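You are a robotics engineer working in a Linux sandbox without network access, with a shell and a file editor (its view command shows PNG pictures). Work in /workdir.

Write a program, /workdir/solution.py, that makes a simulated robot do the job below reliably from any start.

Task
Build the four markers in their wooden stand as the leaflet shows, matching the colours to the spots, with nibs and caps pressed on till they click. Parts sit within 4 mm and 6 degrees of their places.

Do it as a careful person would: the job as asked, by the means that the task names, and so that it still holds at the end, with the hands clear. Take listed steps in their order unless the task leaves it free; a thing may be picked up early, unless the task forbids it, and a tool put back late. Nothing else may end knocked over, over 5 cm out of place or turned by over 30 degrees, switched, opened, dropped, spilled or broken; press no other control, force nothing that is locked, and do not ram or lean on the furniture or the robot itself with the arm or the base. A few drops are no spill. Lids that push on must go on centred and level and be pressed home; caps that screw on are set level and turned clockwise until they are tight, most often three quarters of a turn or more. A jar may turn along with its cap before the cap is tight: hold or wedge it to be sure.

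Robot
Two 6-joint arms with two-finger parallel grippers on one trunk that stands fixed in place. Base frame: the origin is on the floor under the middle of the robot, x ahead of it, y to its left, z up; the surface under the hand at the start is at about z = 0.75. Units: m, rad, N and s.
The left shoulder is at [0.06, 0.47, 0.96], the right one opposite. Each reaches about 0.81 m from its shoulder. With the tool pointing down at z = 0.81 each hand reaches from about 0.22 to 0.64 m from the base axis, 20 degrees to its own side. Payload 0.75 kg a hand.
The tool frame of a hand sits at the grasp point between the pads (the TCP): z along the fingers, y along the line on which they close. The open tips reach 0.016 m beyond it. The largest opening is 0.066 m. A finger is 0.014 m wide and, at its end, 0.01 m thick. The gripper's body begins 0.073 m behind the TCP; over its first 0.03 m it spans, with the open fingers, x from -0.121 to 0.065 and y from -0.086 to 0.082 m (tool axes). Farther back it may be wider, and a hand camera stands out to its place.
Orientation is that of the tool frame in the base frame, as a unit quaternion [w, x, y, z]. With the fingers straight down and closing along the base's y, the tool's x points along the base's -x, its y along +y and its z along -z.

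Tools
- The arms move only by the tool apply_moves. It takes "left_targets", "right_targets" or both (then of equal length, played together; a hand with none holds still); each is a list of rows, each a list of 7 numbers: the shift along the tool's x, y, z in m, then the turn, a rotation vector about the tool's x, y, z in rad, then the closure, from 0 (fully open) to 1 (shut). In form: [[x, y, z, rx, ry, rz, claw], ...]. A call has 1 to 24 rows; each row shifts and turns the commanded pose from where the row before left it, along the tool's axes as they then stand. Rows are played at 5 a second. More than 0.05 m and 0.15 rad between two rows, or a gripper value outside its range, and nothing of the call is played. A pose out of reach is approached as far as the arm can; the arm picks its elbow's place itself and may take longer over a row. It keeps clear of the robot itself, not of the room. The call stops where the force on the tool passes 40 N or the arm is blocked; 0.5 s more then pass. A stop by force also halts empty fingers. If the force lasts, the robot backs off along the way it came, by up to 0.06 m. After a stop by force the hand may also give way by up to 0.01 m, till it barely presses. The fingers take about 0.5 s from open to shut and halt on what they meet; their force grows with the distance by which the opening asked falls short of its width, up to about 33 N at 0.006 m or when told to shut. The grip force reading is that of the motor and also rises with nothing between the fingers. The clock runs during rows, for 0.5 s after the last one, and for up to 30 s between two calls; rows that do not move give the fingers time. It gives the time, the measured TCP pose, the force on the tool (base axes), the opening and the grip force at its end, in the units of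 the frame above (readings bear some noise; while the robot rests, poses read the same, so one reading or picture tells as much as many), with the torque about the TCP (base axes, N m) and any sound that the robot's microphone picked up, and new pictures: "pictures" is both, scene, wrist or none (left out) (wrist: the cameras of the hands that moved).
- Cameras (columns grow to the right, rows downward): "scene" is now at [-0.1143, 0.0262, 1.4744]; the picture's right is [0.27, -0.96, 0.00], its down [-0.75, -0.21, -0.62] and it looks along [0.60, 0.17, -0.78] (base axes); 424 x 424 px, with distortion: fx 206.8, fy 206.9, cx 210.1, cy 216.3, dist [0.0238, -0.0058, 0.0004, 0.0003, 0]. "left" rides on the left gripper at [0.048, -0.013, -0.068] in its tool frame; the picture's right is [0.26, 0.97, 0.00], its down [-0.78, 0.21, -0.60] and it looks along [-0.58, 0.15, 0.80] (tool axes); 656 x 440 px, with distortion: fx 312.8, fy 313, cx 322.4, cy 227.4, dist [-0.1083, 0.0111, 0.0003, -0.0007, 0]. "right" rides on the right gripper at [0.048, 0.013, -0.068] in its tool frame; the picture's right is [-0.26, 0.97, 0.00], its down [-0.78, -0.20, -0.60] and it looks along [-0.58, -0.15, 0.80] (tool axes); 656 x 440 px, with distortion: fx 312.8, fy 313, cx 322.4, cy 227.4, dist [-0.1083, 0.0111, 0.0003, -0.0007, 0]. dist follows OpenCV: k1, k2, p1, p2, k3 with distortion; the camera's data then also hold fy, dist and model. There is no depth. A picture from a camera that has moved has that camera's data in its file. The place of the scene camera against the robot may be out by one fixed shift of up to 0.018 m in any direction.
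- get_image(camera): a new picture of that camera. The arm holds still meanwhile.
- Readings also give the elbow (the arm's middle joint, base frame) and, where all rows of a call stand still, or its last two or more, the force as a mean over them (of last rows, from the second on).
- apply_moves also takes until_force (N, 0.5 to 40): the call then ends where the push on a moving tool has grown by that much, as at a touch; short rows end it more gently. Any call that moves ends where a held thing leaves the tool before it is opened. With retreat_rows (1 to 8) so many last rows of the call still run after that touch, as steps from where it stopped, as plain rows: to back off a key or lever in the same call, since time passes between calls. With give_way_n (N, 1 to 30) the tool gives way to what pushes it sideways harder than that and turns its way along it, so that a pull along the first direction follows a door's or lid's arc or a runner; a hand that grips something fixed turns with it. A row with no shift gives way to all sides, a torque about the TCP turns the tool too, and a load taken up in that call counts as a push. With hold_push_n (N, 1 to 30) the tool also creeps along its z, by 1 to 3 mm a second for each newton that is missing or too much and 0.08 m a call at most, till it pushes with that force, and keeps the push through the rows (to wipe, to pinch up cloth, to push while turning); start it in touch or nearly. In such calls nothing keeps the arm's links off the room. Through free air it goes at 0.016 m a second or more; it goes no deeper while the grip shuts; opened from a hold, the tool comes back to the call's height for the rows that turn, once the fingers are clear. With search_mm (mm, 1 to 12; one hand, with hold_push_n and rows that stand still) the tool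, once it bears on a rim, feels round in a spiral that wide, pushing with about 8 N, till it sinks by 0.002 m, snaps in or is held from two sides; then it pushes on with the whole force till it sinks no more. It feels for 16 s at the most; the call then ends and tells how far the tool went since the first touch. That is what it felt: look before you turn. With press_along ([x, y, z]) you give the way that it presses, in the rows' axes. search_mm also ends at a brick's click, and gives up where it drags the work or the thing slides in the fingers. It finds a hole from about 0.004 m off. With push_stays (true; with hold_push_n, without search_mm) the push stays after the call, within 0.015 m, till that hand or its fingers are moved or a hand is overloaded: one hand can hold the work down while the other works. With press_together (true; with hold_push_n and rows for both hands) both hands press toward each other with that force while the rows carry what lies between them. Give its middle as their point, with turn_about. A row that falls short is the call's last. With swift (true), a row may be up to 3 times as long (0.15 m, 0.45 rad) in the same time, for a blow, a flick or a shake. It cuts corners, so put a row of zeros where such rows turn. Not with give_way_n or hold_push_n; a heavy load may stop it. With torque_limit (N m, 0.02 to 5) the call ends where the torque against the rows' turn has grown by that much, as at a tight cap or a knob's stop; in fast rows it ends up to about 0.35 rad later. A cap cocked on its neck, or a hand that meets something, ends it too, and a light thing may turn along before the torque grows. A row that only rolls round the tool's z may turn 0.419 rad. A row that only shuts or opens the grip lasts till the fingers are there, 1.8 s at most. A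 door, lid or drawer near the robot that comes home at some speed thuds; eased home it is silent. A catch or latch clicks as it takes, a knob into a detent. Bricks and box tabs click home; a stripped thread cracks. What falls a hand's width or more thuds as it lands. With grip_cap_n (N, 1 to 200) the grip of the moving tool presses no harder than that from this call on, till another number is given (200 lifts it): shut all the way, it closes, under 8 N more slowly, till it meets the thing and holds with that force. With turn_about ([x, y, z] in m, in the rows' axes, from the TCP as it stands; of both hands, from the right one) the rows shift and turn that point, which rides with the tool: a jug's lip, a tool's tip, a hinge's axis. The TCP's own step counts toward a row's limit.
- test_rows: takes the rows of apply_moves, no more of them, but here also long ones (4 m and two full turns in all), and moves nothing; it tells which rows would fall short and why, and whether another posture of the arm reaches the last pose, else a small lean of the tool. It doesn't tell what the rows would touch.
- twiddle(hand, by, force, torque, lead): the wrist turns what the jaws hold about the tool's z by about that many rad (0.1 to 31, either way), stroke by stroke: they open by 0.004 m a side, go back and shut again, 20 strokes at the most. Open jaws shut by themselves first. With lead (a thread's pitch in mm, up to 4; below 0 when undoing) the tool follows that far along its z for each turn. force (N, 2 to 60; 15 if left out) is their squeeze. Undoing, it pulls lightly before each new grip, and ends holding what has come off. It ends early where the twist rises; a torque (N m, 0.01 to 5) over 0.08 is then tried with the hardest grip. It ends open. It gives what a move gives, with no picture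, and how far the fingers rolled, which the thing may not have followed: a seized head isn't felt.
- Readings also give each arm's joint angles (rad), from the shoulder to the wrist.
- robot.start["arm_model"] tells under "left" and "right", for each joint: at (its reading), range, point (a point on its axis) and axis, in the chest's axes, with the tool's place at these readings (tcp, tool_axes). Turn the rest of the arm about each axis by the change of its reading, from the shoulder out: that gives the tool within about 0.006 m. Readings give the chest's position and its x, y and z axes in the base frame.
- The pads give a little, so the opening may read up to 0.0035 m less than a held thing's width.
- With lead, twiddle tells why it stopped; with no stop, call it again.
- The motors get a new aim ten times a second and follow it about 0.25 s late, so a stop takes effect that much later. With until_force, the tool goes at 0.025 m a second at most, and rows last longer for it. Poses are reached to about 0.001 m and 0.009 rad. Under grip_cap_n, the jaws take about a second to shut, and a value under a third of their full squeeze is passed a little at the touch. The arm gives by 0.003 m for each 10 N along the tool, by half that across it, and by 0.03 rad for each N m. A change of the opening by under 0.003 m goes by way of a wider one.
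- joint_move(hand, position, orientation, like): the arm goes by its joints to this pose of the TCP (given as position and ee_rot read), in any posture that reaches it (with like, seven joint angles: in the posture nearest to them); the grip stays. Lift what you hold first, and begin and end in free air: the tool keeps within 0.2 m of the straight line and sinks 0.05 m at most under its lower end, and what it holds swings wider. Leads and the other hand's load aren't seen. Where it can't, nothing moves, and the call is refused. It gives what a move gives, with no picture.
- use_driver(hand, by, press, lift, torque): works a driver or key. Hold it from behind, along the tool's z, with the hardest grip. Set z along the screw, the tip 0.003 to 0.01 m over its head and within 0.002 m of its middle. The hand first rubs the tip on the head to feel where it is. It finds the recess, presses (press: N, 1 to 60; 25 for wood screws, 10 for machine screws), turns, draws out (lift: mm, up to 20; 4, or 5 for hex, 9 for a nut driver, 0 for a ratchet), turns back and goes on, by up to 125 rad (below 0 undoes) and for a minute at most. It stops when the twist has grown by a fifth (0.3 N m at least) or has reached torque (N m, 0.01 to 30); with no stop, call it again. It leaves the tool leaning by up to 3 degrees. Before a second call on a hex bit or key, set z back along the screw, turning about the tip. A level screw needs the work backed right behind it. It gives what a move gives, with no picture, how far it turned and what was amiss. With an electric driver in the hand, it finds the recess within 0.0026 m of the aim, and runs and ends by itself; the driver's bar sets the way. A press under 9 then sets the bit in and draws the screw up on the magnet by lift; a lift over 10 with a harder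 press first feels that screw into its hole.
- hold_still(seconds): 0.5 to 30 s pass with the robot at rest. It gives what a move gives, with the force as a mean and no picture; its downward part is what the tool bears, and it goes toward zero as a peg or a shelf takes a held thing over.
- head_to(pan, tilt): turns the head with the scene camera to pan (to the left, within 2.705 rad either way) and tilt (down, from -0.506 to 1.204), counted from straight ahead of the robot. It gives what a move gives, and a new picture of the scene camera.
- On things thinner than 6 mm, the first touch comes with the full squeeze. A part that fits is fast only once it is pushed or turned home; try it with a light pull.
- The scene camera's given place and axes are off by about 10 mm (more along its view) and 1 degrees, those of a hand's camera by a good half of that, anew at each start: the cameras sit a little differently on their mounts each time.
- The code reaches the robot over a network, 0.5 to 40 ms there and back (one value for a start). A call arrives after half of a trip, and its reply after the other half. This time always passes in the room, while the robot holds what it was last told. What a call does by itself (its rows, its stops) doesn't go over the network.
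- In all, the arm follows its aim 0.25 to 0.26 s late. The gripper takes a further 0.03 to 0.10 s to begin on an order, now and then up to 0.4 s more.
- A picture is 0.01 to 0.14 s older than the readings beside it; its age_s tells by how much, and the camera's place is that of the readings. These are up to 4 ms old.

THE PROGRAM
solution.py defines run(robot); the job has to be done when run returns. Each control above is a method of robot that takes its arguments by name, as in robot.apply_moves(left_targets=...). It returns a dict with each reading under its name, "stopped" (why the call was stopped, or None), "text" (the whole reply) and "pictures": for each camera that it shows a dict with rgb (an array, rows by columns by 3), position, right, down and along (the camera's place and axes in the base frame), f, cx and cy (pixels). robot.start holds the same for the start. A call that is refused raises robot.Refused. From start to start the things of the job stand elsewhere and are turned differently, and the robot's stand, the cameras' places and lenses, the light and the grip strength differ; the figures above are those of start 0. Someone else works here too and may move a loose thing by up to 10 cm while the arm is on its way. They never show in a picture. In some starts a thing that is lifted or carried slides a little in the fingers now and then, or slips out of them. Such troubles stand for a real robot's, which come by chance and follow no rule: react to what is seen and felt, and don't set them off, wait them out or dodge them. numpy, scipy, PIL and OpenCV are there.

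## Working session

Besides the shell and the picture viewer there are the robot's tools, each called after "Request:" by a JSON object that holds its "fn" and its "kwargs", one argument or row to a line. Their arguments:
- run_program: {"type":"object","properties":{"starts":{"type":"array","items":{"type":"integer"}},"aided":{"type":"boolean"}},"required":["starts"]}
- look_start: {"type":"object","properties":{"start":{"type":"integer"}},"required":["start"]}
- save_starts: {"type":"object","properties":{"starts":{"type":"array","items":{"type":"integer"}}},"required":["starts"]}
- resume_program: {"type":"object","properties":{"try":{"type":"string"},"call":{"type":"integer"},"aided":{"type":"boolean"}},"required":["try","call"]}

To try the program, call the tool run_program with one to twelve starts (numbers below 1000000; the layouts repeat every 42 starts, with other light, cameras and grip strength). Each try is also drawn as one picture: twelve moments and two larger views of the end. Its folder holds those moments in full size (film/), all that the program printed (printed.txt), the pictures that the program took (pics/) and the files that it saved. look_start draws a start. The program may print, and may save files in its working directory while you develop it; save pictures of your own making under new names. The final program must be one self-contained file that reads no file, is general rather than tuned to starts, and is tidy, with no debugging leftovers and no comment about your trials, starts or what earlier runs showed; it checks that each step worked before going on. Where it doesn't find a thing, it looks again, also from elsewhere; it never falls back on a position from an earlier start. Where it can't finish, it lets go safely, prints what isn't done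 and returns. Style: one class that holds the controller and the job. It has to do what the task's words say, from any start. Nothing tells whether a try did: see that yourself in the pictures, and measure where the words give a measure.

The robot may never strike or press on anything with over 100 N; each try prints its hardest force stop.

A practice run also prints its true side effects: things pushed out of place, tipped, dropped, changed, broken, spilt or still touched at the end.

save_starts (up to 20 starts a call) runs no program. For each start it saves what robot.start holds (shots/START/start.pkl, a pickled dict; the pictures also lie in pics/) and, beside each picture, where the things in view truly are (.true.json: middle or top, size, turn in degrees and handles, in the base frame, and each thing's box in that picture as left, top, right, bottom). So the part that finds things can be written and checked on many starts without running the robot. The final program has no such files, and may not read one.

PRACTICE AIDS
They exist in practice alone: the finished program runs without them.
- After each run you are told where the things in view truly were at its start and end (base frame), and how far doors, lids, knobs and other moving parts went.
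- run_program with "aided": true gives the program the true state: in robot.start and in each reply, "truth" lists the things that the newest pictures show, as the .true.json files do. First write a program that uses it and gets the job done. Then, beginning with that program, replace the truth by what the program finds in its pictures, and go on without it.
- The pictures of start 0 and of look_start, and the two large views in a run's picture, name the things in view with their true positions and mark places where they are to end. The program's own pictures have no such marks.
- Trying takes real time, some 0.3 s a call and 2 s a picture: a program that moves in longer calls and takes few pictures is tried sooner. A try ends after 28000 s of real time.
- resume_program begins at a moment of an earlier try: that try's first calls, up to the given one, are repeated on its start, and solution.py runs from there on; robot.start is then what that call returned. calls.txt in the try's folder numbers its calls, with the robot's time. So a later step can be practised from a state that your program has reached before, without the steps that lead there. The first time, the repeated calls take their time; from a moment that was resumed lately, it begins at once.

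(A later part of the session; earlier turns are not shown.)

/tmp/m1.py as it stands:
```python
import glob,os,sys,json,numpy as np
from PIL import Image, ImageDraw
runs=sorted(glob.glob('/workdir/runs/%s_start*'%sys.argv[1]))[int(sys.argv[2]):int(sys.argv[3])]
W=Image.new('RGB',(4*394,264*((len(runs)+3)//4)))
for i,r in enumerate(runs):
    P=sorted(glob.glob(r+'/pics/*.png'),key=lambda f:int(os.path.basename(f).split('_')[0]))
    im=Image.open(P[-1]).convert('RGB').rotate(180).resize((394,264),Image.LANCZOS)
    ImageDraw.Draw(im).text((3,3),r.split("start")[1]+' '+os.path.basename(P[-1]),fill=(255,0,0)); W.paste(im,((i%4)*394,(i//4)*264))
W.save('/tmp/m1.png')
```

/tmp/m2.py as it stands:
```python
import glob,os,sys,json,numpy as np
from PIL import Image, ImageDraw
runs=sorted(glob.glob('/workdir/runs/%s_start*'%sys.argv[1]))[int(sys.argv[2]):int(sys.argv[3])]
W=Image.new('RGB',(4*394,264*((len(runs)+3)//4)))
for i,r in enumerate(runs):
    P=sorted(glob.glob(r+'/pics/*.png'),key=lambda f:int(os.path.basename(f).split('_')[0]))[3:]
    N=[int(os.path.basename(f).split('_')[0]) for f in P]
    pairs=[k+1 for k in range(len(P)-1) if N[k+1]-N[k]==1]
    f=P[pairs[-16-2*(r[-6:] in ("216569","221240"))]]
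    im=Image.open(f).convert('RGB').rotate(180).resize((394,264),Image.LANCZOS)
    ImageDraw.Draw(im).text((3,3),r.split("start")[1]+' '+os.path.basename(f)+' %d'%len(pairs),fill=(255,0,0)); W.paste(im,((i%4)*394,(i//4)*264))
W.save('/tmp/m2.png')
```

Request:
{"fn": "run_program", "kwargs": {
  "starts": [260013,261530,263047,264564,266081,267598,269115,270632,272149,273666,275183,276700]
}}

```text
start 260013: the program ran to its end; ended at 1256 s after 803 calls; force stops 0; side effects: none; picture: runs/074_start260013/film.png
truly, at the start (base frame, m): marker stand middle [0.287, 0.097, 0.768], turned -110.0 degrees; orange marker barrel middle [0.358, 0.332, 0.775], turned -84.0 degrees; orange ink cartridge middle [0.42, -0.105, 0.802], turned -90.0 degrees; purple marker barrel middle [0.362, 0.425, 0.775], turned -90.0 degrees; purple ink cartridge middle [0.42, -0.205, 0.802], turned -90.0 degrees; green marker barrel middle [0.355, 0.283, 0.775], turned -92.0 degrees; green ink cartridge middle [0.42, -0.055, 0.802], turned -90.0 degrees; blue marker barrel middle [0.362, 0.375, 0.775], turned -90.0 degrees; blue ink cartridge middle [0.42, -0.155, 0.802], turned -90.0 degrees; marker nib middle [0.36, -0.055, 0.797], turned -90.0 degrees; orange round cap middle [0.3, -0.205, 0.789], turned -90.0 degrees; marker nib middle [0.36, -0.105, 0.797], turned -90.0 degrees; purple round cap middle [0.3, -0.155, 0.789], turned -90.0 degrees; marker nib middle [0.36, -0.155, 0.797], turned -90.0 degrees; green round cap middle [0.3, -0.105, 0.789], turned -90.0 degrees; marker nib middle [0.36, -0.205, 0.797], turned -90.0 degrees
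truly, at the end (base frame, m): marker stand middle [0.29, 0.095, 0.768], turned -110.0 degrees; orange marker barrel middle [0.325, 0.169, 0.802], turned -110.0 degrees; purple marker barrel middle [0.306, 0.118, 0.802], turned 160.0 degrees; green marker barrel middle [0.288, 0.067, 0.802], turned -20.0 degrees; blue marker barrel middle [0.27, 0.016, 0.802], turned -110.0 degrees; marker nib middle [0.27, 0.016, 0.865], turned -80.0 degrees; orange round cap middle [0.325, 0.169, 0.883], turned -108.0 degrees; marker nib middle [0.325, 0.169, 0.865], turned 86.0 degrees; purple round cap middle [0.306, 0.118, 0.883], turned 70.0 degrees; marker nib middle [0.306, 0.118, 0.865], turned 39.0 degrees; green round cap middle [0.288, 0.067, 0.883], turned 70.0 degrees; marker nib middle [0.288, 0.067, 0.865], turned 70.0 degrees; blue round cap middle [0.27, 0.016, 0.883], turned -138.0 degrees; wooden pumpkin middle [0.31, 0.58, 0.775], turned -90.0 degrees; plywood bat middle [0.358, 0.572, 0.772], turned -90.0 degrees; plywood ghost middle [0.4, 0.57, 0.788], turned -90.0 degrees

start 261530: the program ran to its end; ended at 1062 s after 719 calls; force stops 0; side effects: none; picture: runs/074_start261530/film.png
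truly, at the start (base frame, m): marker stand middle [0.57, -0.004, 0.768], turned 138.0 degrees; orange marker barrel middle [0.511, 0.211, 0.775], turned -89.0 degrees; orange ink cartridge middle [0.57, -0.205, 0.802], turned -90.0 degrees; purple marker barrel middle [0.512, 0.325, 0.775], turned -90.0 degrees; purple ink cartridge middle [0.57, -0.305, 0.802], turned -90.0 degrees; green marker barrel middle [0.512, 0.175, 0.775], turned -90.0 degrees; green ink cartridge middle [0.57, -0.155, 0.802], turned -90.0 degrees; blue marker barrel middle [0.51, 0.282, 0.775], turned -92.0 degrees; blue ink cartridge middle [0.57, -0.255, 0.802], turned -90.0 degrees; marker nib middle [0.51, -0.155, 0.797], turned -90.0 degrees; orange round cap middle [0.45, -0.305, 0.789], turned -90.0 degrees; marker nib middle [0.51, -0.205, 0.797], turned -90.0 degrees; purple round cap middle [0.45, -0.255, 0.789], turned -90.0 degrees; marker nib middle [0.51, -0.255, 0.797], turned -90.0 degrees; green round cap middle [0.45, -0.205, 0.789], turned -90.0 degrees; marker nib middle [0.51, -0.305, 0.797], turned -90.0 degrees
truly, at the end (base frame, m): marker stand middle [0.571, -0.007, 0.768], turned 138.0 degrees; orange marker barrel middle [0.627, -0.066, 0.802], turned 138.0 degrees; purple marker barrel middle [0.586, -0.03, 0.802], turned -132.0 degrees; green marker barrel middle [0.546, 0.006, 0.802], turned 138.0 degrees; blue marker barrel middle [0.506, 0.042, 0.802], turned -132.0 degrees; marker nib middle [0.627, -0.066, 0.865], turned -147.0 degrees; orange round cap middle [0.627, -0.066, 0.883], turned 168.0 degrees; marker nib middle [0.586, -0.03, 0.865], turned -163.0 degrees; purple round cap middle [0.586, -0.03, 0.883], turned -178.0 degrees; marker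 nib middle [0.546, 0.006, 0.865], turned -163.0 degrees; green round cap middle [0.546, 0.006, 0.883], turned 18.0 degrees; marker nib middle [0.506, 0.042, 0.865], turned -147.0 degrees; blue round cap middle [0.506, 0.042, 0.883], turned 3.0 degrees; wooden pumpkin middle [0.46, 0.54, 0.775], turned -90.0 degrees; wooden pumpkin middle [0.46, 0.48, 0.775], turned -90.0 degrees; bearing cap middle [0.455, -0.55, 0.759], turned -90.0 degrees

start 263047: the program ran to its end; ended at 1046 s after 711 calls; force stops 0; side effects: none; picture: runs/074_start263047/film.png
truly, at the start (base frame, m): marker stand middle [0.362, 0.207, 0.768], turned 16.0 degrees; orange marker barrel middle [0.312, 0.425, 0.775], turned -90.0 degrees; orange ink cartridge middle [0.37, -0.005, 0.802], turned -90.0 degrees; purple marker barrel middle [0.312, 0.516, 0.775], turned -86.0 degrees; purple ink cartridge middle [0.37, -0.105, 0.802], turned -90.0 degrees; green marker barrel middle [0.312, 0.375, 0.775], turned -90.0 degrees; green ink cartridge middle [0.37, 0.045, 0.802], turned -90.0 degrees; blue marker barrel middle [0.312, 0.475, 0.775], turned -90.0 degrees; blue ink cartridge middle [0.37, -0.055, 0.802], turned -90.0 degrees; marker nib middle [0.31, 0.045, 0.797], turned -90.0 degrees; orange round cap middle [0.25, -0.105, 0.789], turned -90.0 degrees; marker nib middle [0.31, -0.005, 0.797], turned -90.0 degrees; purple round cap middle [0.25, -0.055, 0.789], turned -90.0 degrees; marker nib middle [0.31, -0.055, 0.797], turned -90.0 degrees; green round cap middle [0.25, -0.005, 0.789], turned -90.0 degrees; marker nib middle [0.31, -0.105, 0.797], turned -90.0 degrees
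truly, at the end (base frame, m): marker stand middle [0.363, 0.207, 0.768], turned 16.0 degrees; orange marker barrel middle [0.283, 0.192, 0.802], turned -164.0 degrees; purple marker barrel middle [0.335, 0.207, 0.802], turned -164.0 degrees; green marker barrel middle [0.387, 0.222, 0.802], turned -164.0 degrees; blue marker barrel middle [0.439, 0.237, 0.802], turned -164.0 degrees; marker nib middle [0.439, 0.237, 0.865], turned -74.0 degrees; orange round cap middle [0.283, 0.192, 0.883], turned -74.0 degrees; marker nib middle [0.387, 0.222, 0.865], turned -44.0 degrees; purple round cap middle [0.335, 0.207, 0.883], turned 89.0 degrees; marker nib middle [0.283, 0.192, 0.865], turned -179.0 degrees; green round cap middle [0.387, 0.222, 0.883], turned 90.0 degrees; marker nib middle [0.335, 0.207, 0.865], turned 105.0 degrees; blue round cap middle [0.439, 0.237, 0.883], turned -178.0 degrees; tall tree middle [0.392, 0.666, 0.809], turned -90.0 degrees; plywood ghost middle [0.35, 0.67, 0.788], turned -90.0 degrees; crimper frame middle [0.283, -0.485, 0.803], turned -90.0 degrees
Setback: the nib or its seat has shifted
Setback: the nib or its seat has shifted

start 264564: the program ran to its end; ended at 1028 s after 718 calls; force stops 0; side effects: none; picture: runs/074_start264564/film.png
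truly, at the start (base frame, m): marker stand middle [0.561, 0.089, 0.768], turned 165.0 degrees; orange marker barrel middle [0.51, 0.328, 0.775], turned -83.0 degrees; orange ink cartridge middle [0.57, -0.105, 0.802], turned -90.0 degrees; purple marker barrel middle [0.512, 0.425, 0.775], turned -90.0 degrees; purple ink cartridge middle [0.57, -0.205, 0.802], turned -90.0 degrees; green marker barrel middle [0.512, 0.275, 0.775], turned -90.0 degrees; green ink cartridge middle [0.57, -0.055, 0.802], turned -90.0 degrees; blue marker barrel middle [0.512, 0.375, 0.775], turned -90.0 degrees; blue ink cartridge middle [0.57, -0.155, 0.802], turned -90.0 degrees; marker nib middle [0.51, -0.055, 0.797], turned -90.0 degrees; orange round cap middle [0.45, -0.205, 0.789], turned -90.0 degrees; marker nib middle [0.51, -0.105, 0.797], turned -90.0 degrees; purple round cap middle [0.45, -0.155, 0.789], turned -90.0 degrees; marker nib middle [0.51, -0.155, 0.797], turned -90.0 degrees; green round cap middle [0.45, -0.105, 0.789], turned -90.0 degrees; marker nib middle [0.51, -0.205, 0.797], turned -90.0 degrees
truly, at the end (base frame, m): marker stand middle [0.563, 0.086, 0.768], turned 165.0 degrees; orange marker barrel middle [0.64, 0.057, 0.802], turned -105.0 degrees; purple marker barrel middle [0.588, 0.072, 0.802], turned -105.0 degrees; green marker barrel middle [0.535, 0.086, 0.802], turned -106.0 degrees; blue marker barrel middle [0.484, 0.1, 0.802], turned -106.0 degrees; marker nib middle [0.64, 0.057, 0.865], turned -75.0 degrees; orange round cap middle [0.64, 0.057, 0.883], turned -165.0 degrees; marker nib middle [0.535, 0.086, 0.865], turned -137.0 degrees; purple round cap middle [0.588, 0.072, 0.883], turned -76.0 degrees; marker nib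 middle [0.588, 0.072, 0.865], turned -153.0 degrees; green round cap middle [0.535, 0.086, 0.883], turned -150.0 degrees; marker nib middle [0.484, 0.1, 0.865], turned -136.0 degrees; blue round cap middle [0.484, 0.101, 0.883], turned -76.0 degrees; wooden pumpkin middle [0.46, 0.58, 0.775], turned -90.0 degrees; wooden pumpkin middle [0.46, 0.64, 0.775], turned -90.0 degrees; crimper frame middle [0.483, -0.585, 0.803], turned -90.0 degrees

start 266081: the program ran to its end; ended at 965 s after 665 calls; force stops 0; side effects: none; picture: runs/074_start266081/film.png
truly, at the start (base frame, m): marker stand middle [0.397, 0.053, 0.768], turned -14.0 degrees; orange marker barrel middle [0.362, 0.325, 0.775], turned -90.0 degrees; orange ink cartridge middle [0.42, -0.105, 0.802], turned -90.0 degrees; purple marker barrel middle [0.356, 0.424, 0.775], turned -85.0 degrees; purple ink cartridge middle [0.42, -0.205, 0.802], turned -90.0 degrees; green marker barrel middle [0.364, 0.278, 0.775], turned -82.0 degrees; green ink cartridge middle [0.42, -0.055, 0.802], turned -90.0 degrees; blue marker barrel middle [0.362, 0.375, 0.775], turned -90.0 degrees; blue ink cartridge middle [0.42, -0.155, 0.802], turned -90.0 degrees; marker nib middle [0.36, -0.055, 0.797], turned -90.0 degrees; orange round cap middle [0.3, -0.205, 0.789], turned -90.0 degrees; marker nib middle [0.36, -0.105, 0.797], turned -90.0 degrees; purple round cap middle [0.3, -0.155, 0.789], turned -90.0 degrees; marker nib middle [0.36, -0.155, 0.797], turned -90.0 degrees; green round cap middle [0.3, -0.105, 0.789], turned -90.0 degrees; marker nib middle [0.36, -0.205, 0.797], turned -90.0 degrees
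truly, at the end (base frame, m): marker stand middle [0.398, 0.053, 0.768], turned -14.0 degrees; orange marker barrel middle [0.321, 0.08, 0.802], turned -104.0 degrees; purple marker barrel middle [0.373, 0.067, 0.802], turned -104.0 degrees; green marker barrel middle [0.426, 0.054, 0.802], turned 166.0 degrees; blue marker barrel middle [0.478, 0.041, 0.802], turned -104.0 degrees; marker nib middle [0.478, 0.041, 0.865], turned -59.0 degrees; orange round cap middle [0.321, 0.08, 0.883], turned 167.0 degrees; marker nib middle [0.426, 0.054, 0.865], turned -60.0 degrees; purple round cap middle [0.373, 0.067, 0.883], turned 62.0 degrees; marker nib middle [0.373, 0.067, 0.865], turned 46.0 degrees; green round cap middle [0.426, 0.054, 0.883], turned -60.0 degrees; marker nib middle [0.321, 0.08, 0.865], turned 152.0 degrees; blue round cap middle [0.478, 0.041, 0.883], turned -74.0 degrees; wooden pumpkin middle [0.31, 0.58, 0.775], turned -90.0 degrees; plywood bat middle [0.358, 0.572, 0.772], turned -90.0 degrees; plywood ghost middle [0.4, 0.57, 0.788], turned -90.0 degrees

start 267598: the program ran to its end; ended at 932 s after 647 calls; force stops 0; side effects: none; picture: runs/074_start267598/film.png
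truly, at the start (base frame, m): marker stand middle [0.391, 0.121, 0.768], turned 52.0 degrees; orange marker barrel middle [0.357, 0.336, 0.775], turned -94.0 degrees; orange ink cartridge middle [0.42, -0.105, 0.802], turned -90.0 degrees; purple marker barrel middle [0.362, 0.425, 0.775], turned -90.0 degrees; purple ink cartridge middle [0.42, -0.205, 0.802], turned -90.0 degrees; green marker barrel middle [0.357, 0.269, 0.775], turned -88.0 degrees; green ink cartridge middle [0.42, -0.055, 0.802], turned -90.0 degrees; blue marker barrel middle [0.361, 0.382, 0.775], turned -84.0 degrees; blue ink cartridge middle [0.42, -0.155, 0.802], turned -90.0 degrees; marker nib middle [0.36, -0.055, 0.797], turned -90.0 degrees; orange round cap middle [0.3, -0.205, 0.789], turned -90.0 degrees; marker nib middle [0.36, -0.105, 0.797], turned -90.0 degrees; purple round cap middle [0.3, -0.155, 0.789], turned -90.0 degrees; marker nib middle [0.36, -0.155, 0.797], turned -90.0 degrees; green round cap middle [0.3, -0.105, 0.789], turned -90.0 degrees; marker nib middle [0.36, -0.205, 0.797], turned -90.0 degrees
truly, at the end (base frame, m): marker stand middle [0.39, 0.122, 0.768], turned 52.0 degrees; orange marker barrel middle [0.335, 0.063, 0.802], turned -127.0 degrees; purple marker barrel middle [0.368, 0.105, 0.802], turned -128.0 degrees; green marker barrel middle [0.401, 0.148, 0.802], turned -129.0 degrees; blue marker barrel middle [0.434, 0.19, 0.802], turned -128.0 degrees; marker nib middle [0.434, 0.19, 0.865], turned -53.0 degrees; orange round cap middle [0.335, 0.063, 0.883], turned 52.0 degrees; marker nib middle [0.401, 0.148, 0.865], turned 51.0 degrees; purple round cap middle [0.368, 0.105, 0.883], turned -39.0 degrees; marker nib middle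 [0.335, 0.063, 0.865], turned 172.0 degrees; green round cap middle [0.401, 0.148, 0.883], turned -68.0 degrees; marker nib middle [0.368, 0.105, 0.865], turned 157.0 degrees; blue round cap middle [0.434, 0.19, 0.883], turned -67.0 degrees; wooden pumpkin middle [0.31, 0.58, 0.775], turned -90.0 degrees; plywood bat middle [0.358, 0.572, 0.772], turned -90.0 degrees; plywood ghost middle [0.4, 0.57, 0.788], turned -90.0 degrees

start 269115: the program ran to its end; ended at 942 s after 649 calls; force stops 0; side effects: none; picture: runs/074_start269115/film.png
truly, at the start (base frame, m): marker stand middle [0.413, 0.113, 0.768], turned 108.0 degrees; orange marker barrel middle [0.362, 0.325, 0.775], turned -90.0 degrees; orange ink cartridge middle [0.42, -0.105, 0.802], turned -90.0 degrees; purple marker barrel middle [0.359, 0.426, 0.775], turned -87.0 degrees; purple ink cartridge middle [0.42, -0.205, 0.802], turned -90.0 degrees; green marker barrel middle [0.362, 0.275, 0.775], turned -90.0 degrees; green ink cartridge middle [0.42, -0.055, 0.802], turned -90.0 degrees; blue marker barrel middle [0.362, 0.375, 0.775], turned -90.0 degrees; blue ink cartridge middle [0.42, -0.155, 0.802], turned -90.0 degrees; marker nib middle [0.36, -0.055, 0.797], turned -90.0 degrees; orange round cap middle [0.3, -0.205, 0.789], turned -90.0 degrees; marker nib middle [0.36, -0.105, 0.797], turned -90.0 degrees; purple round cap middle [0.3, -0.155, 0.789], turned -90.0 degrees; marker nib middle [0.36, -0.155, 0.797], turned -90.0 degrees; green round cap middle [0.3, -0.105, 0.789], turned -90.0 degrees; marker nib middle [0.36, -0.205, 0.797], turned -90.0 degrees
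truly, at the end (base frame, m): marker stand middle [0.413, 0.112, 0.768], turned 108.0 degrees; orange marker barrel middle [0.431, 0.033, 0.802], turned -162.0 degrees; purple marker barrel middle [0.414, 0.084, 0.802], turned -162.0 degrees; green marker barrel middle [0.398, 0.135, 0.802], turned -162.0 degrees; blue marker barrel middle [0.38, 0.187, 0.802], turned -162.0 degrees; marker nib middle [0.414, 0.084, 0.865], turned -72.0 degrees; orange round cap middle [0.431, 0.033, 0.883], turned 49.0 degrees; marker nib middle [0.38, 0.187, 0.865], turned 167.0 degrees; purple round cap middle [0.414, 0.084, 0.883], turned -13.0 degrees; marker nib middle [0.398, 0.135, 0.865], turned 154.0 degrees; green round cap middle [0.398, 0.135, 0.883], turned -57.0 degrees; marker nib middle [0.431, 0.033, 0.865], turned 138.0 degrees; blue round cap middle [0.38, 0.187, 0.883], turned 63.0 degrees; wooden pumpkin middle [0.31, 0.58, 0.775], turned -90.0 degrees; plywood bat middle [0.358, 0.572, 0.772], turned -90.0 degrees; plywood ghost middle [0.4, 0.57, 0.788], turned -90.0 degrees

start 270632: the program ran to its end; ended at 915 s after 647 calls; force stops 0; side effects: none; picture: runs/074_start270632/film.png
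truly, at the start (base frame, m): marker stand middle [0.535, 0.052, 0.768], turned 156.0 degrees; orange marker barrel middle [0.512, 0.275, 0.775], turned -90.0 degrees; orange ink cartridge middle [0.57, -0.155, 0.802], turned -90.0 degrees; purple marker barrel middle [0.512, 0.375, 0.775], turned -90.0 degrees; purple ink cartridge middle [0.57, -0.255, 0.802], turned -90.0 degrees; green marker barrel middle [0.513, 0.221, 0.775], turned -94.0 degrees; green ink cartridge middle [0.57, -0.105, 0.802], turned -90.0 degrees; blue marker barrel middle [0.514, 0.332, 0.775], turned -87.0 degrees; blue ink cartridge middle [0.57, -0.205, 0.802], turned -90.0 degrees; marker nib middle [0.51, -0.105, 0.797], turned -90.0 degrees; orange round cap middle [0.45, -0.255, 0.789], turned -90.0 degrees; marker nib middle [0.51, -0.155, 0.797], turned -90.0 degrees; purple round cap middle [0.45, -0.205, 0.789], turned -90.0 degrees; marker nib middle [0.51, -0.205, 0.797], turned -90.0 degrees; green round cap middle [0.45, -0.155, 0.789], turned -90.0 degrees; marker nib middle [0.51, -0.255, 0.797], turned -90.0 degrees
truly, at the end (base frame, m): marker stand middle [0.536, 0.05, 0.768], turned 155.0 degrees; orange marker barrel middle [0.607, 0.01, 0.802], turned -115.0 degrees; purple marker barrel middle [0.558, 0.033, 0.802], turned -115.0 degrees; green marker barrel middle [0.509, 0.055, 0.802], turned -115.0 degrees; blue marker barrel middle [0.46, 0.078, 0.802], turned -115.0 degrees; marker nib middle [0.558, 0.033, 0.865], turned -146.0 degrees; orange round cap middle [0.607, 0.01, 0.883], turned -70.0 degrees; marker nib middle [0.607, 0.01, 0.865], turned -160.0 degrees; purple round cap middle [0.558, 0.033, 0.883], turned 20.0 degrees; green round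 cap middle [0.509, 0.055, 0.883], turned 19.0 degrees; marker nib middle [0.46, 0.078, 0.865], turned -160.0 degrees; blue round cap middle [0.46, 0.078, 0.883], turned -11.0 degrees; wooden pumpkin middle [0.46, 0.59, 0.775], turned -90.0 degrees; wooden pumpkin middle [0.46, 0.53, 0.775], turned -90.0 degrees; bearing cap middle [0.455, -0.5, 0.759], turned -90.0 degrees; crimper frame middle [0.483, -0.635, 0.803], turned -90.0 degrees

start 272149: the program ran to its end; ended at 993 s after 685 calls; force stops 0; side effects: none; picture: runs/074_start272149/film.png
truly, at the start (base frame, m): marker stand middle [0.363, 0.122, 0.768], turned 150.0 degrees; orange marker barrel middle [0.362, 0.325, 0.775], turned -90.0 degrees; orange ink cartridge middle [0.42, -0.105, 0.802], turned -90.0 degrees; purple marker barrel middle [0.362, 0.425, 0.775], turned -90.0 degrees; purple ink cartridge middle [0.42, -0.205, 0.802], turned -90.0 degrees; green marker barrel middle [0.364, 0.273, 0.775], turned -87.0 degrees; green ink cartridge middle [0.42, -0.055, 0.802], turned -90.0 degrees; blue marker barrel middle [0.363, 0.385, 0.775], turned -91.0 degrees; blue ink cartridge middle [0.42, -0.155, 0.802], turned -90.0 degrees; marker nib middle [0.36, -0.055, 0.797], turned -90.0 degrees; orange round cap middle [0.3, -0.205, 0.789], turned -90.0 degrees; marker nib middle [0.36, -0.105, 0.797], turned -90.0 degrees; purple round cap middle [0.3, -0.155, 0.789], turned -90.0 degrees; marker nib middle [0.36, -0.155, 0.797], turned -90.0 degrees; green round cap middle [0.3, -0.105, 0.789], turned -90.0 degrees; marker nib middle [0.36, -0.205, 0.797], turned -90.0 degrees
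truly, at the end (base frame, m): marker stand middle [0.364, 0.119, 0.768], turned 150.0 degrees; orange marker barrel middle [0.431, 0.072, 0.802], turned -120.0 degrees; purple marker barrel middle [0.384, 0.099, 0.802], turned -120.0 degrees; green marker barrel middle [0.337, 0.126, 0.802], turned -120.0 degrees; blue marker barrel middle [0.29, 0.153, 0.802], turned 150.0 degrees; marker nib middle [0.431, 0.072, 0.865], turned -62.0 degrees; orange round cap middle [0.431, 0.072, 0.883], turned 134.0 degrees; marker nib middle [0.29, 0.153, 0.865], turned 73.0 degrees; purple round cap middle [0.384, 0.099, 0.883], turned 75.0 degrees; marker nib middle [0.337, 0.126, 0.865], turned 165.0 degrees; green round cap middle [0.337, 0.126, 0.883], turned -75.0 degrees; marker nib middle [0.384, 0.099, 0.865], turned 91.0 degrees; blue round cap middle [0.29, 0.153, 0.883], turned 46.0 degrees; wooden pumpkin middle [0.31, 0.58, 0.775], turned -90.0 degrees; plywood bat middle [0.358, 0.572, 0.772], turned -90.0 degrees; plywood ghost middle [0.4, 0.57, 0.788], turned -90.0 degrees

start 273666: the program ran to its end; ended at 910 s after 641 calls; force stops 0; side effects: none; picture: runs/074_start273666/film.png
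truly, at the start (base frame, m): marker stand middle [0.357, 0.133, 0.768], turned -22.0 degrees; orange marker barrel middle [0.362, 0.375, 0.775], turned -90.0 degrees; orange ink cartridge middle [0.42, -0.055, 0.802], turned -90.0 degrees; purple marker barrel middle [0.366, 0.483, 0.775], turned -92.0 degrees; purple ink cartridge middle [0.42, -0.155, 0.802], turned -90.0 degrees; green marker barrel middle [0.355, 0.332, 0.775], turned -94.0 degrees; green ink cartridge middle [0.42, -0.005, 0.802], turned -90.0 degrees; blue marker barrel middle [0.357, 0.429, 0.775], turned -91.0 degrees; blue ink cartridge middle [0.42, -0.105, 0.802], turned -90.0 degrees; marker nib middle [0.36, -0.005, 0.797], turned -90.0 degrees; orange round cap middle [0.3, -0.155, 0.789], turned -90.0 degrees; marker nib middle [0.36, -0.055, 0.797], turned -90.0 degrees; purple round cap middle [0.3, -0.105, 0.789], turned -90.0 degrees; marker nib middle [0.36, -0.105, 0.797], turned -90.0 degrees; green round cap middle [0.3, -0.055, 0.789], turned -90.0 degrees; marker nib middle [0.36, -0.155, 0.797], turned -90.0 degrees
truly, at the end (base frame, m): marker stand middle [0.36, 0.131, 0.768], turned -22.0 degrees; orange marker barrel middle [0.288, 0.169, 0.802], turned 158.0 degrees; purple marker barrel middle [0.338, 0.148, 0.802], turned -112.0 degrees; green marker barrel middle [0.388, 0.127, 0.802], turned -112.0 degrees; blue marker barrel middle [0.438, 0.107, 0.802], turned -113.0 degrees; marker nib middle [0.288, 0.169, 0.865], turned 113.0 degrees; orange round cap middle [0.288, 0.169, 0.883], turned 37.0 degrees; marker nib middle [0.438, 0.107, 0.865], turned -38.0 degrees; purple round cap middle [0.338, 0.148, 0.883], turned -83.0 degrees; marker nib middle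 [0.338, 0.148, 0.865], turned 142.0 degrees; green round cap middle [0.388, 0.127, 0.883], turned -53.0 degrees; marker nib middle [0.388, 0.127, 0.865], turned 158.0 degrees; blue round cap middle [0.438, 0.107, 0.883], turned -52.0 degrees; wooden pumpkin middle [0.31, 0.63, 0.775], turned -90.0 degrees; plywood ghost middle [0.4, 0.62, 0.788], turned -90.0 degrees; tall tree middle [0.442, 0.616, 0.809], turned -90.0 degrees

start 275183: the program ran to its end; ended at 1040 s after 708 calls; force stops 0; side effects: none; picture: runs/074_start275183/film.png
truly, at the start (base frame, m): marker stand middle [0.388, 0.214, 0.768], turned 69.0 degrees; orange marker barrel middle [0.362, 0.423, 0.775], turned -79.0 degrees; orange ink cartridge middle [0.42, -0.005, 0.802], turned -90.0 degrees; purple marker barrel middle [0.362, 0.515, 0.775], turned -92.0 degrees; purple ink cartridge middle [0.42, -0.105, 0.802], turned -90.0 degrees; green marker barrel middle [0.362, 0.375, 0.775], turned -90.0 degrees; green ink cartridge middle [0.42, 0.045, 0.802], turned -90.0 degrees; blue marker barrel middle [0.362, 0.475, 0.775], turned -90.0 degrees; blue ink cartridge middle [0.42, -0.055, 0.802], turned -90.0 degrees; marker nib middle [0.36, 0.045, 0.797], turned -90.0 degrees; orange round cap middle [0.3, -0.105, 0.789], turned -90.0 degrees; marker nib middle [0.36, -0.005, 0.797], turned -90.0 degrees; purple round cap middle [0.3, -0.055, 0.789], turned -90.0 degrees; marker nib middle [0.36, -0.055, 0.797], turned -90.0 degrees; green round cap middle [0.3, -0.005, 0.789], turned -90.0 degrees; marker nib middle [0.36, -0.105, 0.797], turned -90.0 degrees
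truly, at the end (base frame, m): marker stand middle [0.387, 0.213, 0.768], turned 70.0 degrees; orange marker barrel middle [0.352, 0.14, 0.802], turned -110.0 degrees; purple marker barrel middle [0.371, 0.19, 0.802], turned -110.0 degrees; green marker barrel middle [0.389, 0.241, 0.802], turned -110.0 degrees; blue marker barrel middle [0.409, 0.292, 0.802], turned -110.0 degrees; marker nib middle [0.409, 0.292, 0.865], turned 9.0 degrees; orange round cap middle [0.352, 0.14, 0.883], turned 54.0 degrees; marker nib middle [0.389, 0.241, 0.865], turned 69.0 degrees; purple round cap middle [0.371, 0.19, 0.883], turned 144.0 degrees; marker nib middle [0.371, 0.19, 0.865], turned 97.0 degrees; green round cap middle [0.389, 0.241, 0.883], turned 158.0 degrees; marker nib middle [0.352, 0.14, 0.865], turned 34.0 degrees; blue round cap middle [0.409, 0.292, 0.883], turned 39.0 degrees; hand wheel middle [0.29, -0.676, 0.78], turned -131.0 degrees; crimper frame middle [0.333, -0.485, 0.803], turned -90.0 degrees; rubber roller middle [0.365, -0.691, 0.773], turned 180.0 degrees
Setback: the hand met something on its way to the purple cap

start 276700: the program ran to its end; ended at 1016 s after 666 calls; force stops 0; side effects: none; picture: runs/074_start276700/film.png
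truly, at the start (base frame, m): marker stand middle [0.363, 0.125, 0.768], turned 93.0 degrees; orange marker barrel middle [0.359, 0.33, 0.775], turned -95.0 degrees; orange ink cartridge middle [0.42, -0.105, 0.802], turned -90.0 degrees; purple marker barrel middle [0.361, 0.416, 0.775], turned -90.0 degrees; purple ink cartridge middle [0.42, -0.205, 0.802], turned -90.0 degrees; green marker barrel middle [0.362, 0.275, 0.775], turned -90.0 degrees; green ink cartridge middle [0.42, -0.055, 0.802], turned -90.0 degrees; blue marker barrel middle [0.362, 0.375, 0.775], turned -90.0 degrees; blue ink cartridge middle [0.42, -0.155, 0.802], turned -90.0 degrees; marker nib middle [0.36, -0.055, 0.797], turned -90.0 degrees; orange round cap middle [0.3, -0.205, 0.789], turned -90.0 degrees; marker nib middle [0.36, -0.105, 0.797], turned -90.0 degrees; purple round cap middle [0.3, -0.155, 0.789], turned -90.0 degrees; marker nib middle [0.36, -0.155, 0.797], turned -90.0 degrees; green round cap middle [0.3, -0.105, 0.789], turned -90.0 degrees; marker nib middle [0.36, -0.205, 0.797], turned -90.0 degrees
truly, at the end (base frame, m): marker stand middle [0.363, 0.123, 0.768], turned 92.0 degrees; orange marker barrel middle [0.359, 0.042, 0.802], turned -178.0 degrees; purple marker barrel middle [0.357, 0.097, 0.802], turned -178.0 degrees; green marker barrel middle [0.355, 0.15, 0.802], turned -178.0 degrees; blue marker barrel middle [0.353, 0.204, 0.802], turned -88.0 degrees; marker nib middle [0.355, 0.15, 0.865], turned -133.0 degrees; orange round cap middle [0.359, 0.042, 0.883], turned 48.0 degrees; marker nib middle [0.353, 0.204, 0.865], turned 152.0 degrees; purple round cap middle [0.357, 0.097, 0.883], turned 62.0 degrees; marker nib middle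 [0.357, 0.097, 0.865], turned 152.0 degrees; green round cap middle [0.355, 0.15, 0.883], turned -88.0 degrees; marker nib middle [0.359, 0.042, 0.865], turned 78.0 degrees; blue round cap middle [0.353, 0.204, 0.883], turned -87.0 degrees; wooden pumpkin middle [0.31, 0.58, 0.775], turned -90.0 degrees; plywood bat middle [0.358, 0.572, 0.772], turned -90.0 degrees; plywood ghost middle [0.4, 0.57, 0.788], turned -90.0 degrees
```

```bash
cd /workdir; python /tmp/m1.py 074 0 12; python /tmp/m2.py 074 0 12; for d in runs/074_*; do echo $d; cat $d/printed.txt | tail -5; done
```

```text
runs/074_start260013
runs/074_start261530
runs/074_start263047
Setback: the nib or its seat has shifted
Setback: the nib or its seat has shifted
runs/074_start264564
runs/074_start266081
runs/074_start267598
runs/074_start269115
runs/074_start270632
runs/074_start272149
runs/074_start273666
runs/074_start275183
Setback: the hand met something on its way to the purple cap
runs/074_start276700
```

View /tmp/m1.png

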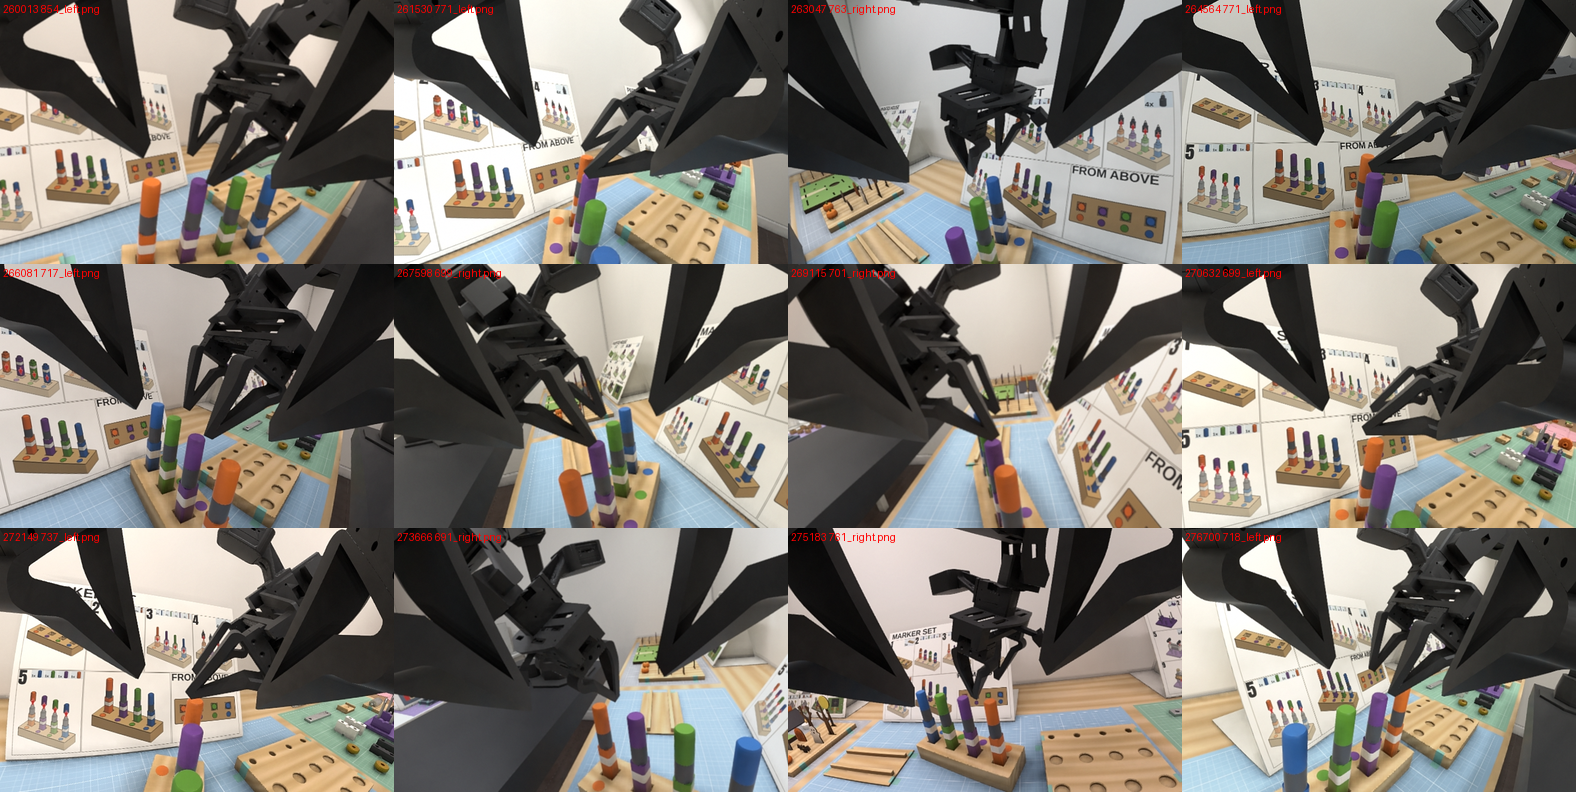

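View /tmp/m2.png

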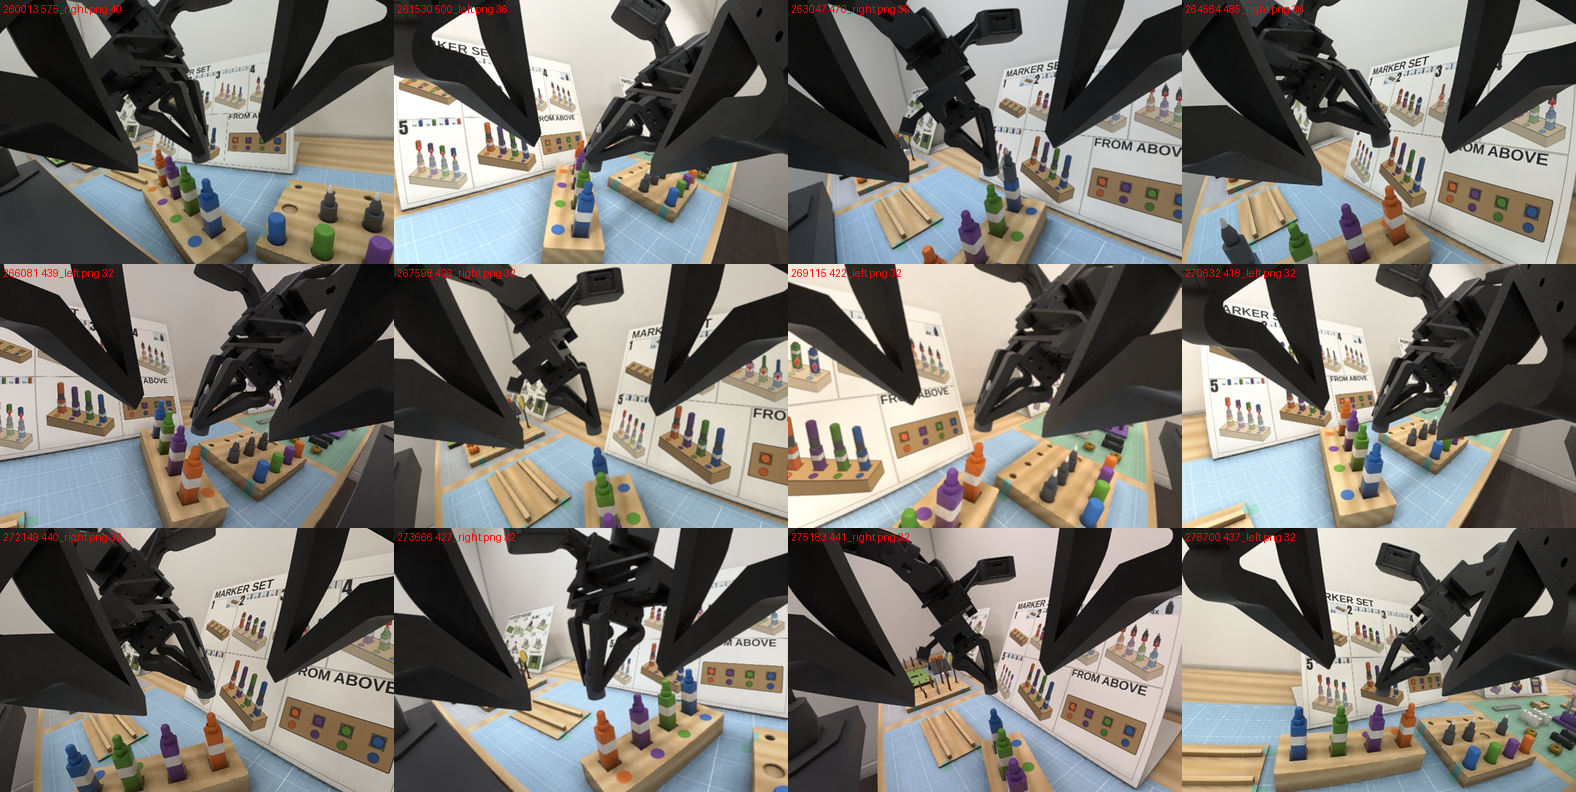

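```bash
cd /workdir; grep -n -i -E "stop|touch" runs/074_start275183/calls.txt | tail -30 | cut -c1-260; head -3 runs/074_start275183/calls.txt | cut -c1-300; grep -n "met something" solution.py; cmp solution.py dev/solution_074.py && echo same
```

```text
1 1.0 s joint_move
2 2.0 s joint_move
3 3.9 s joint_move
1545:                raise Setback(f"the hand met something on its way to the {name_of(part)}")
same
```

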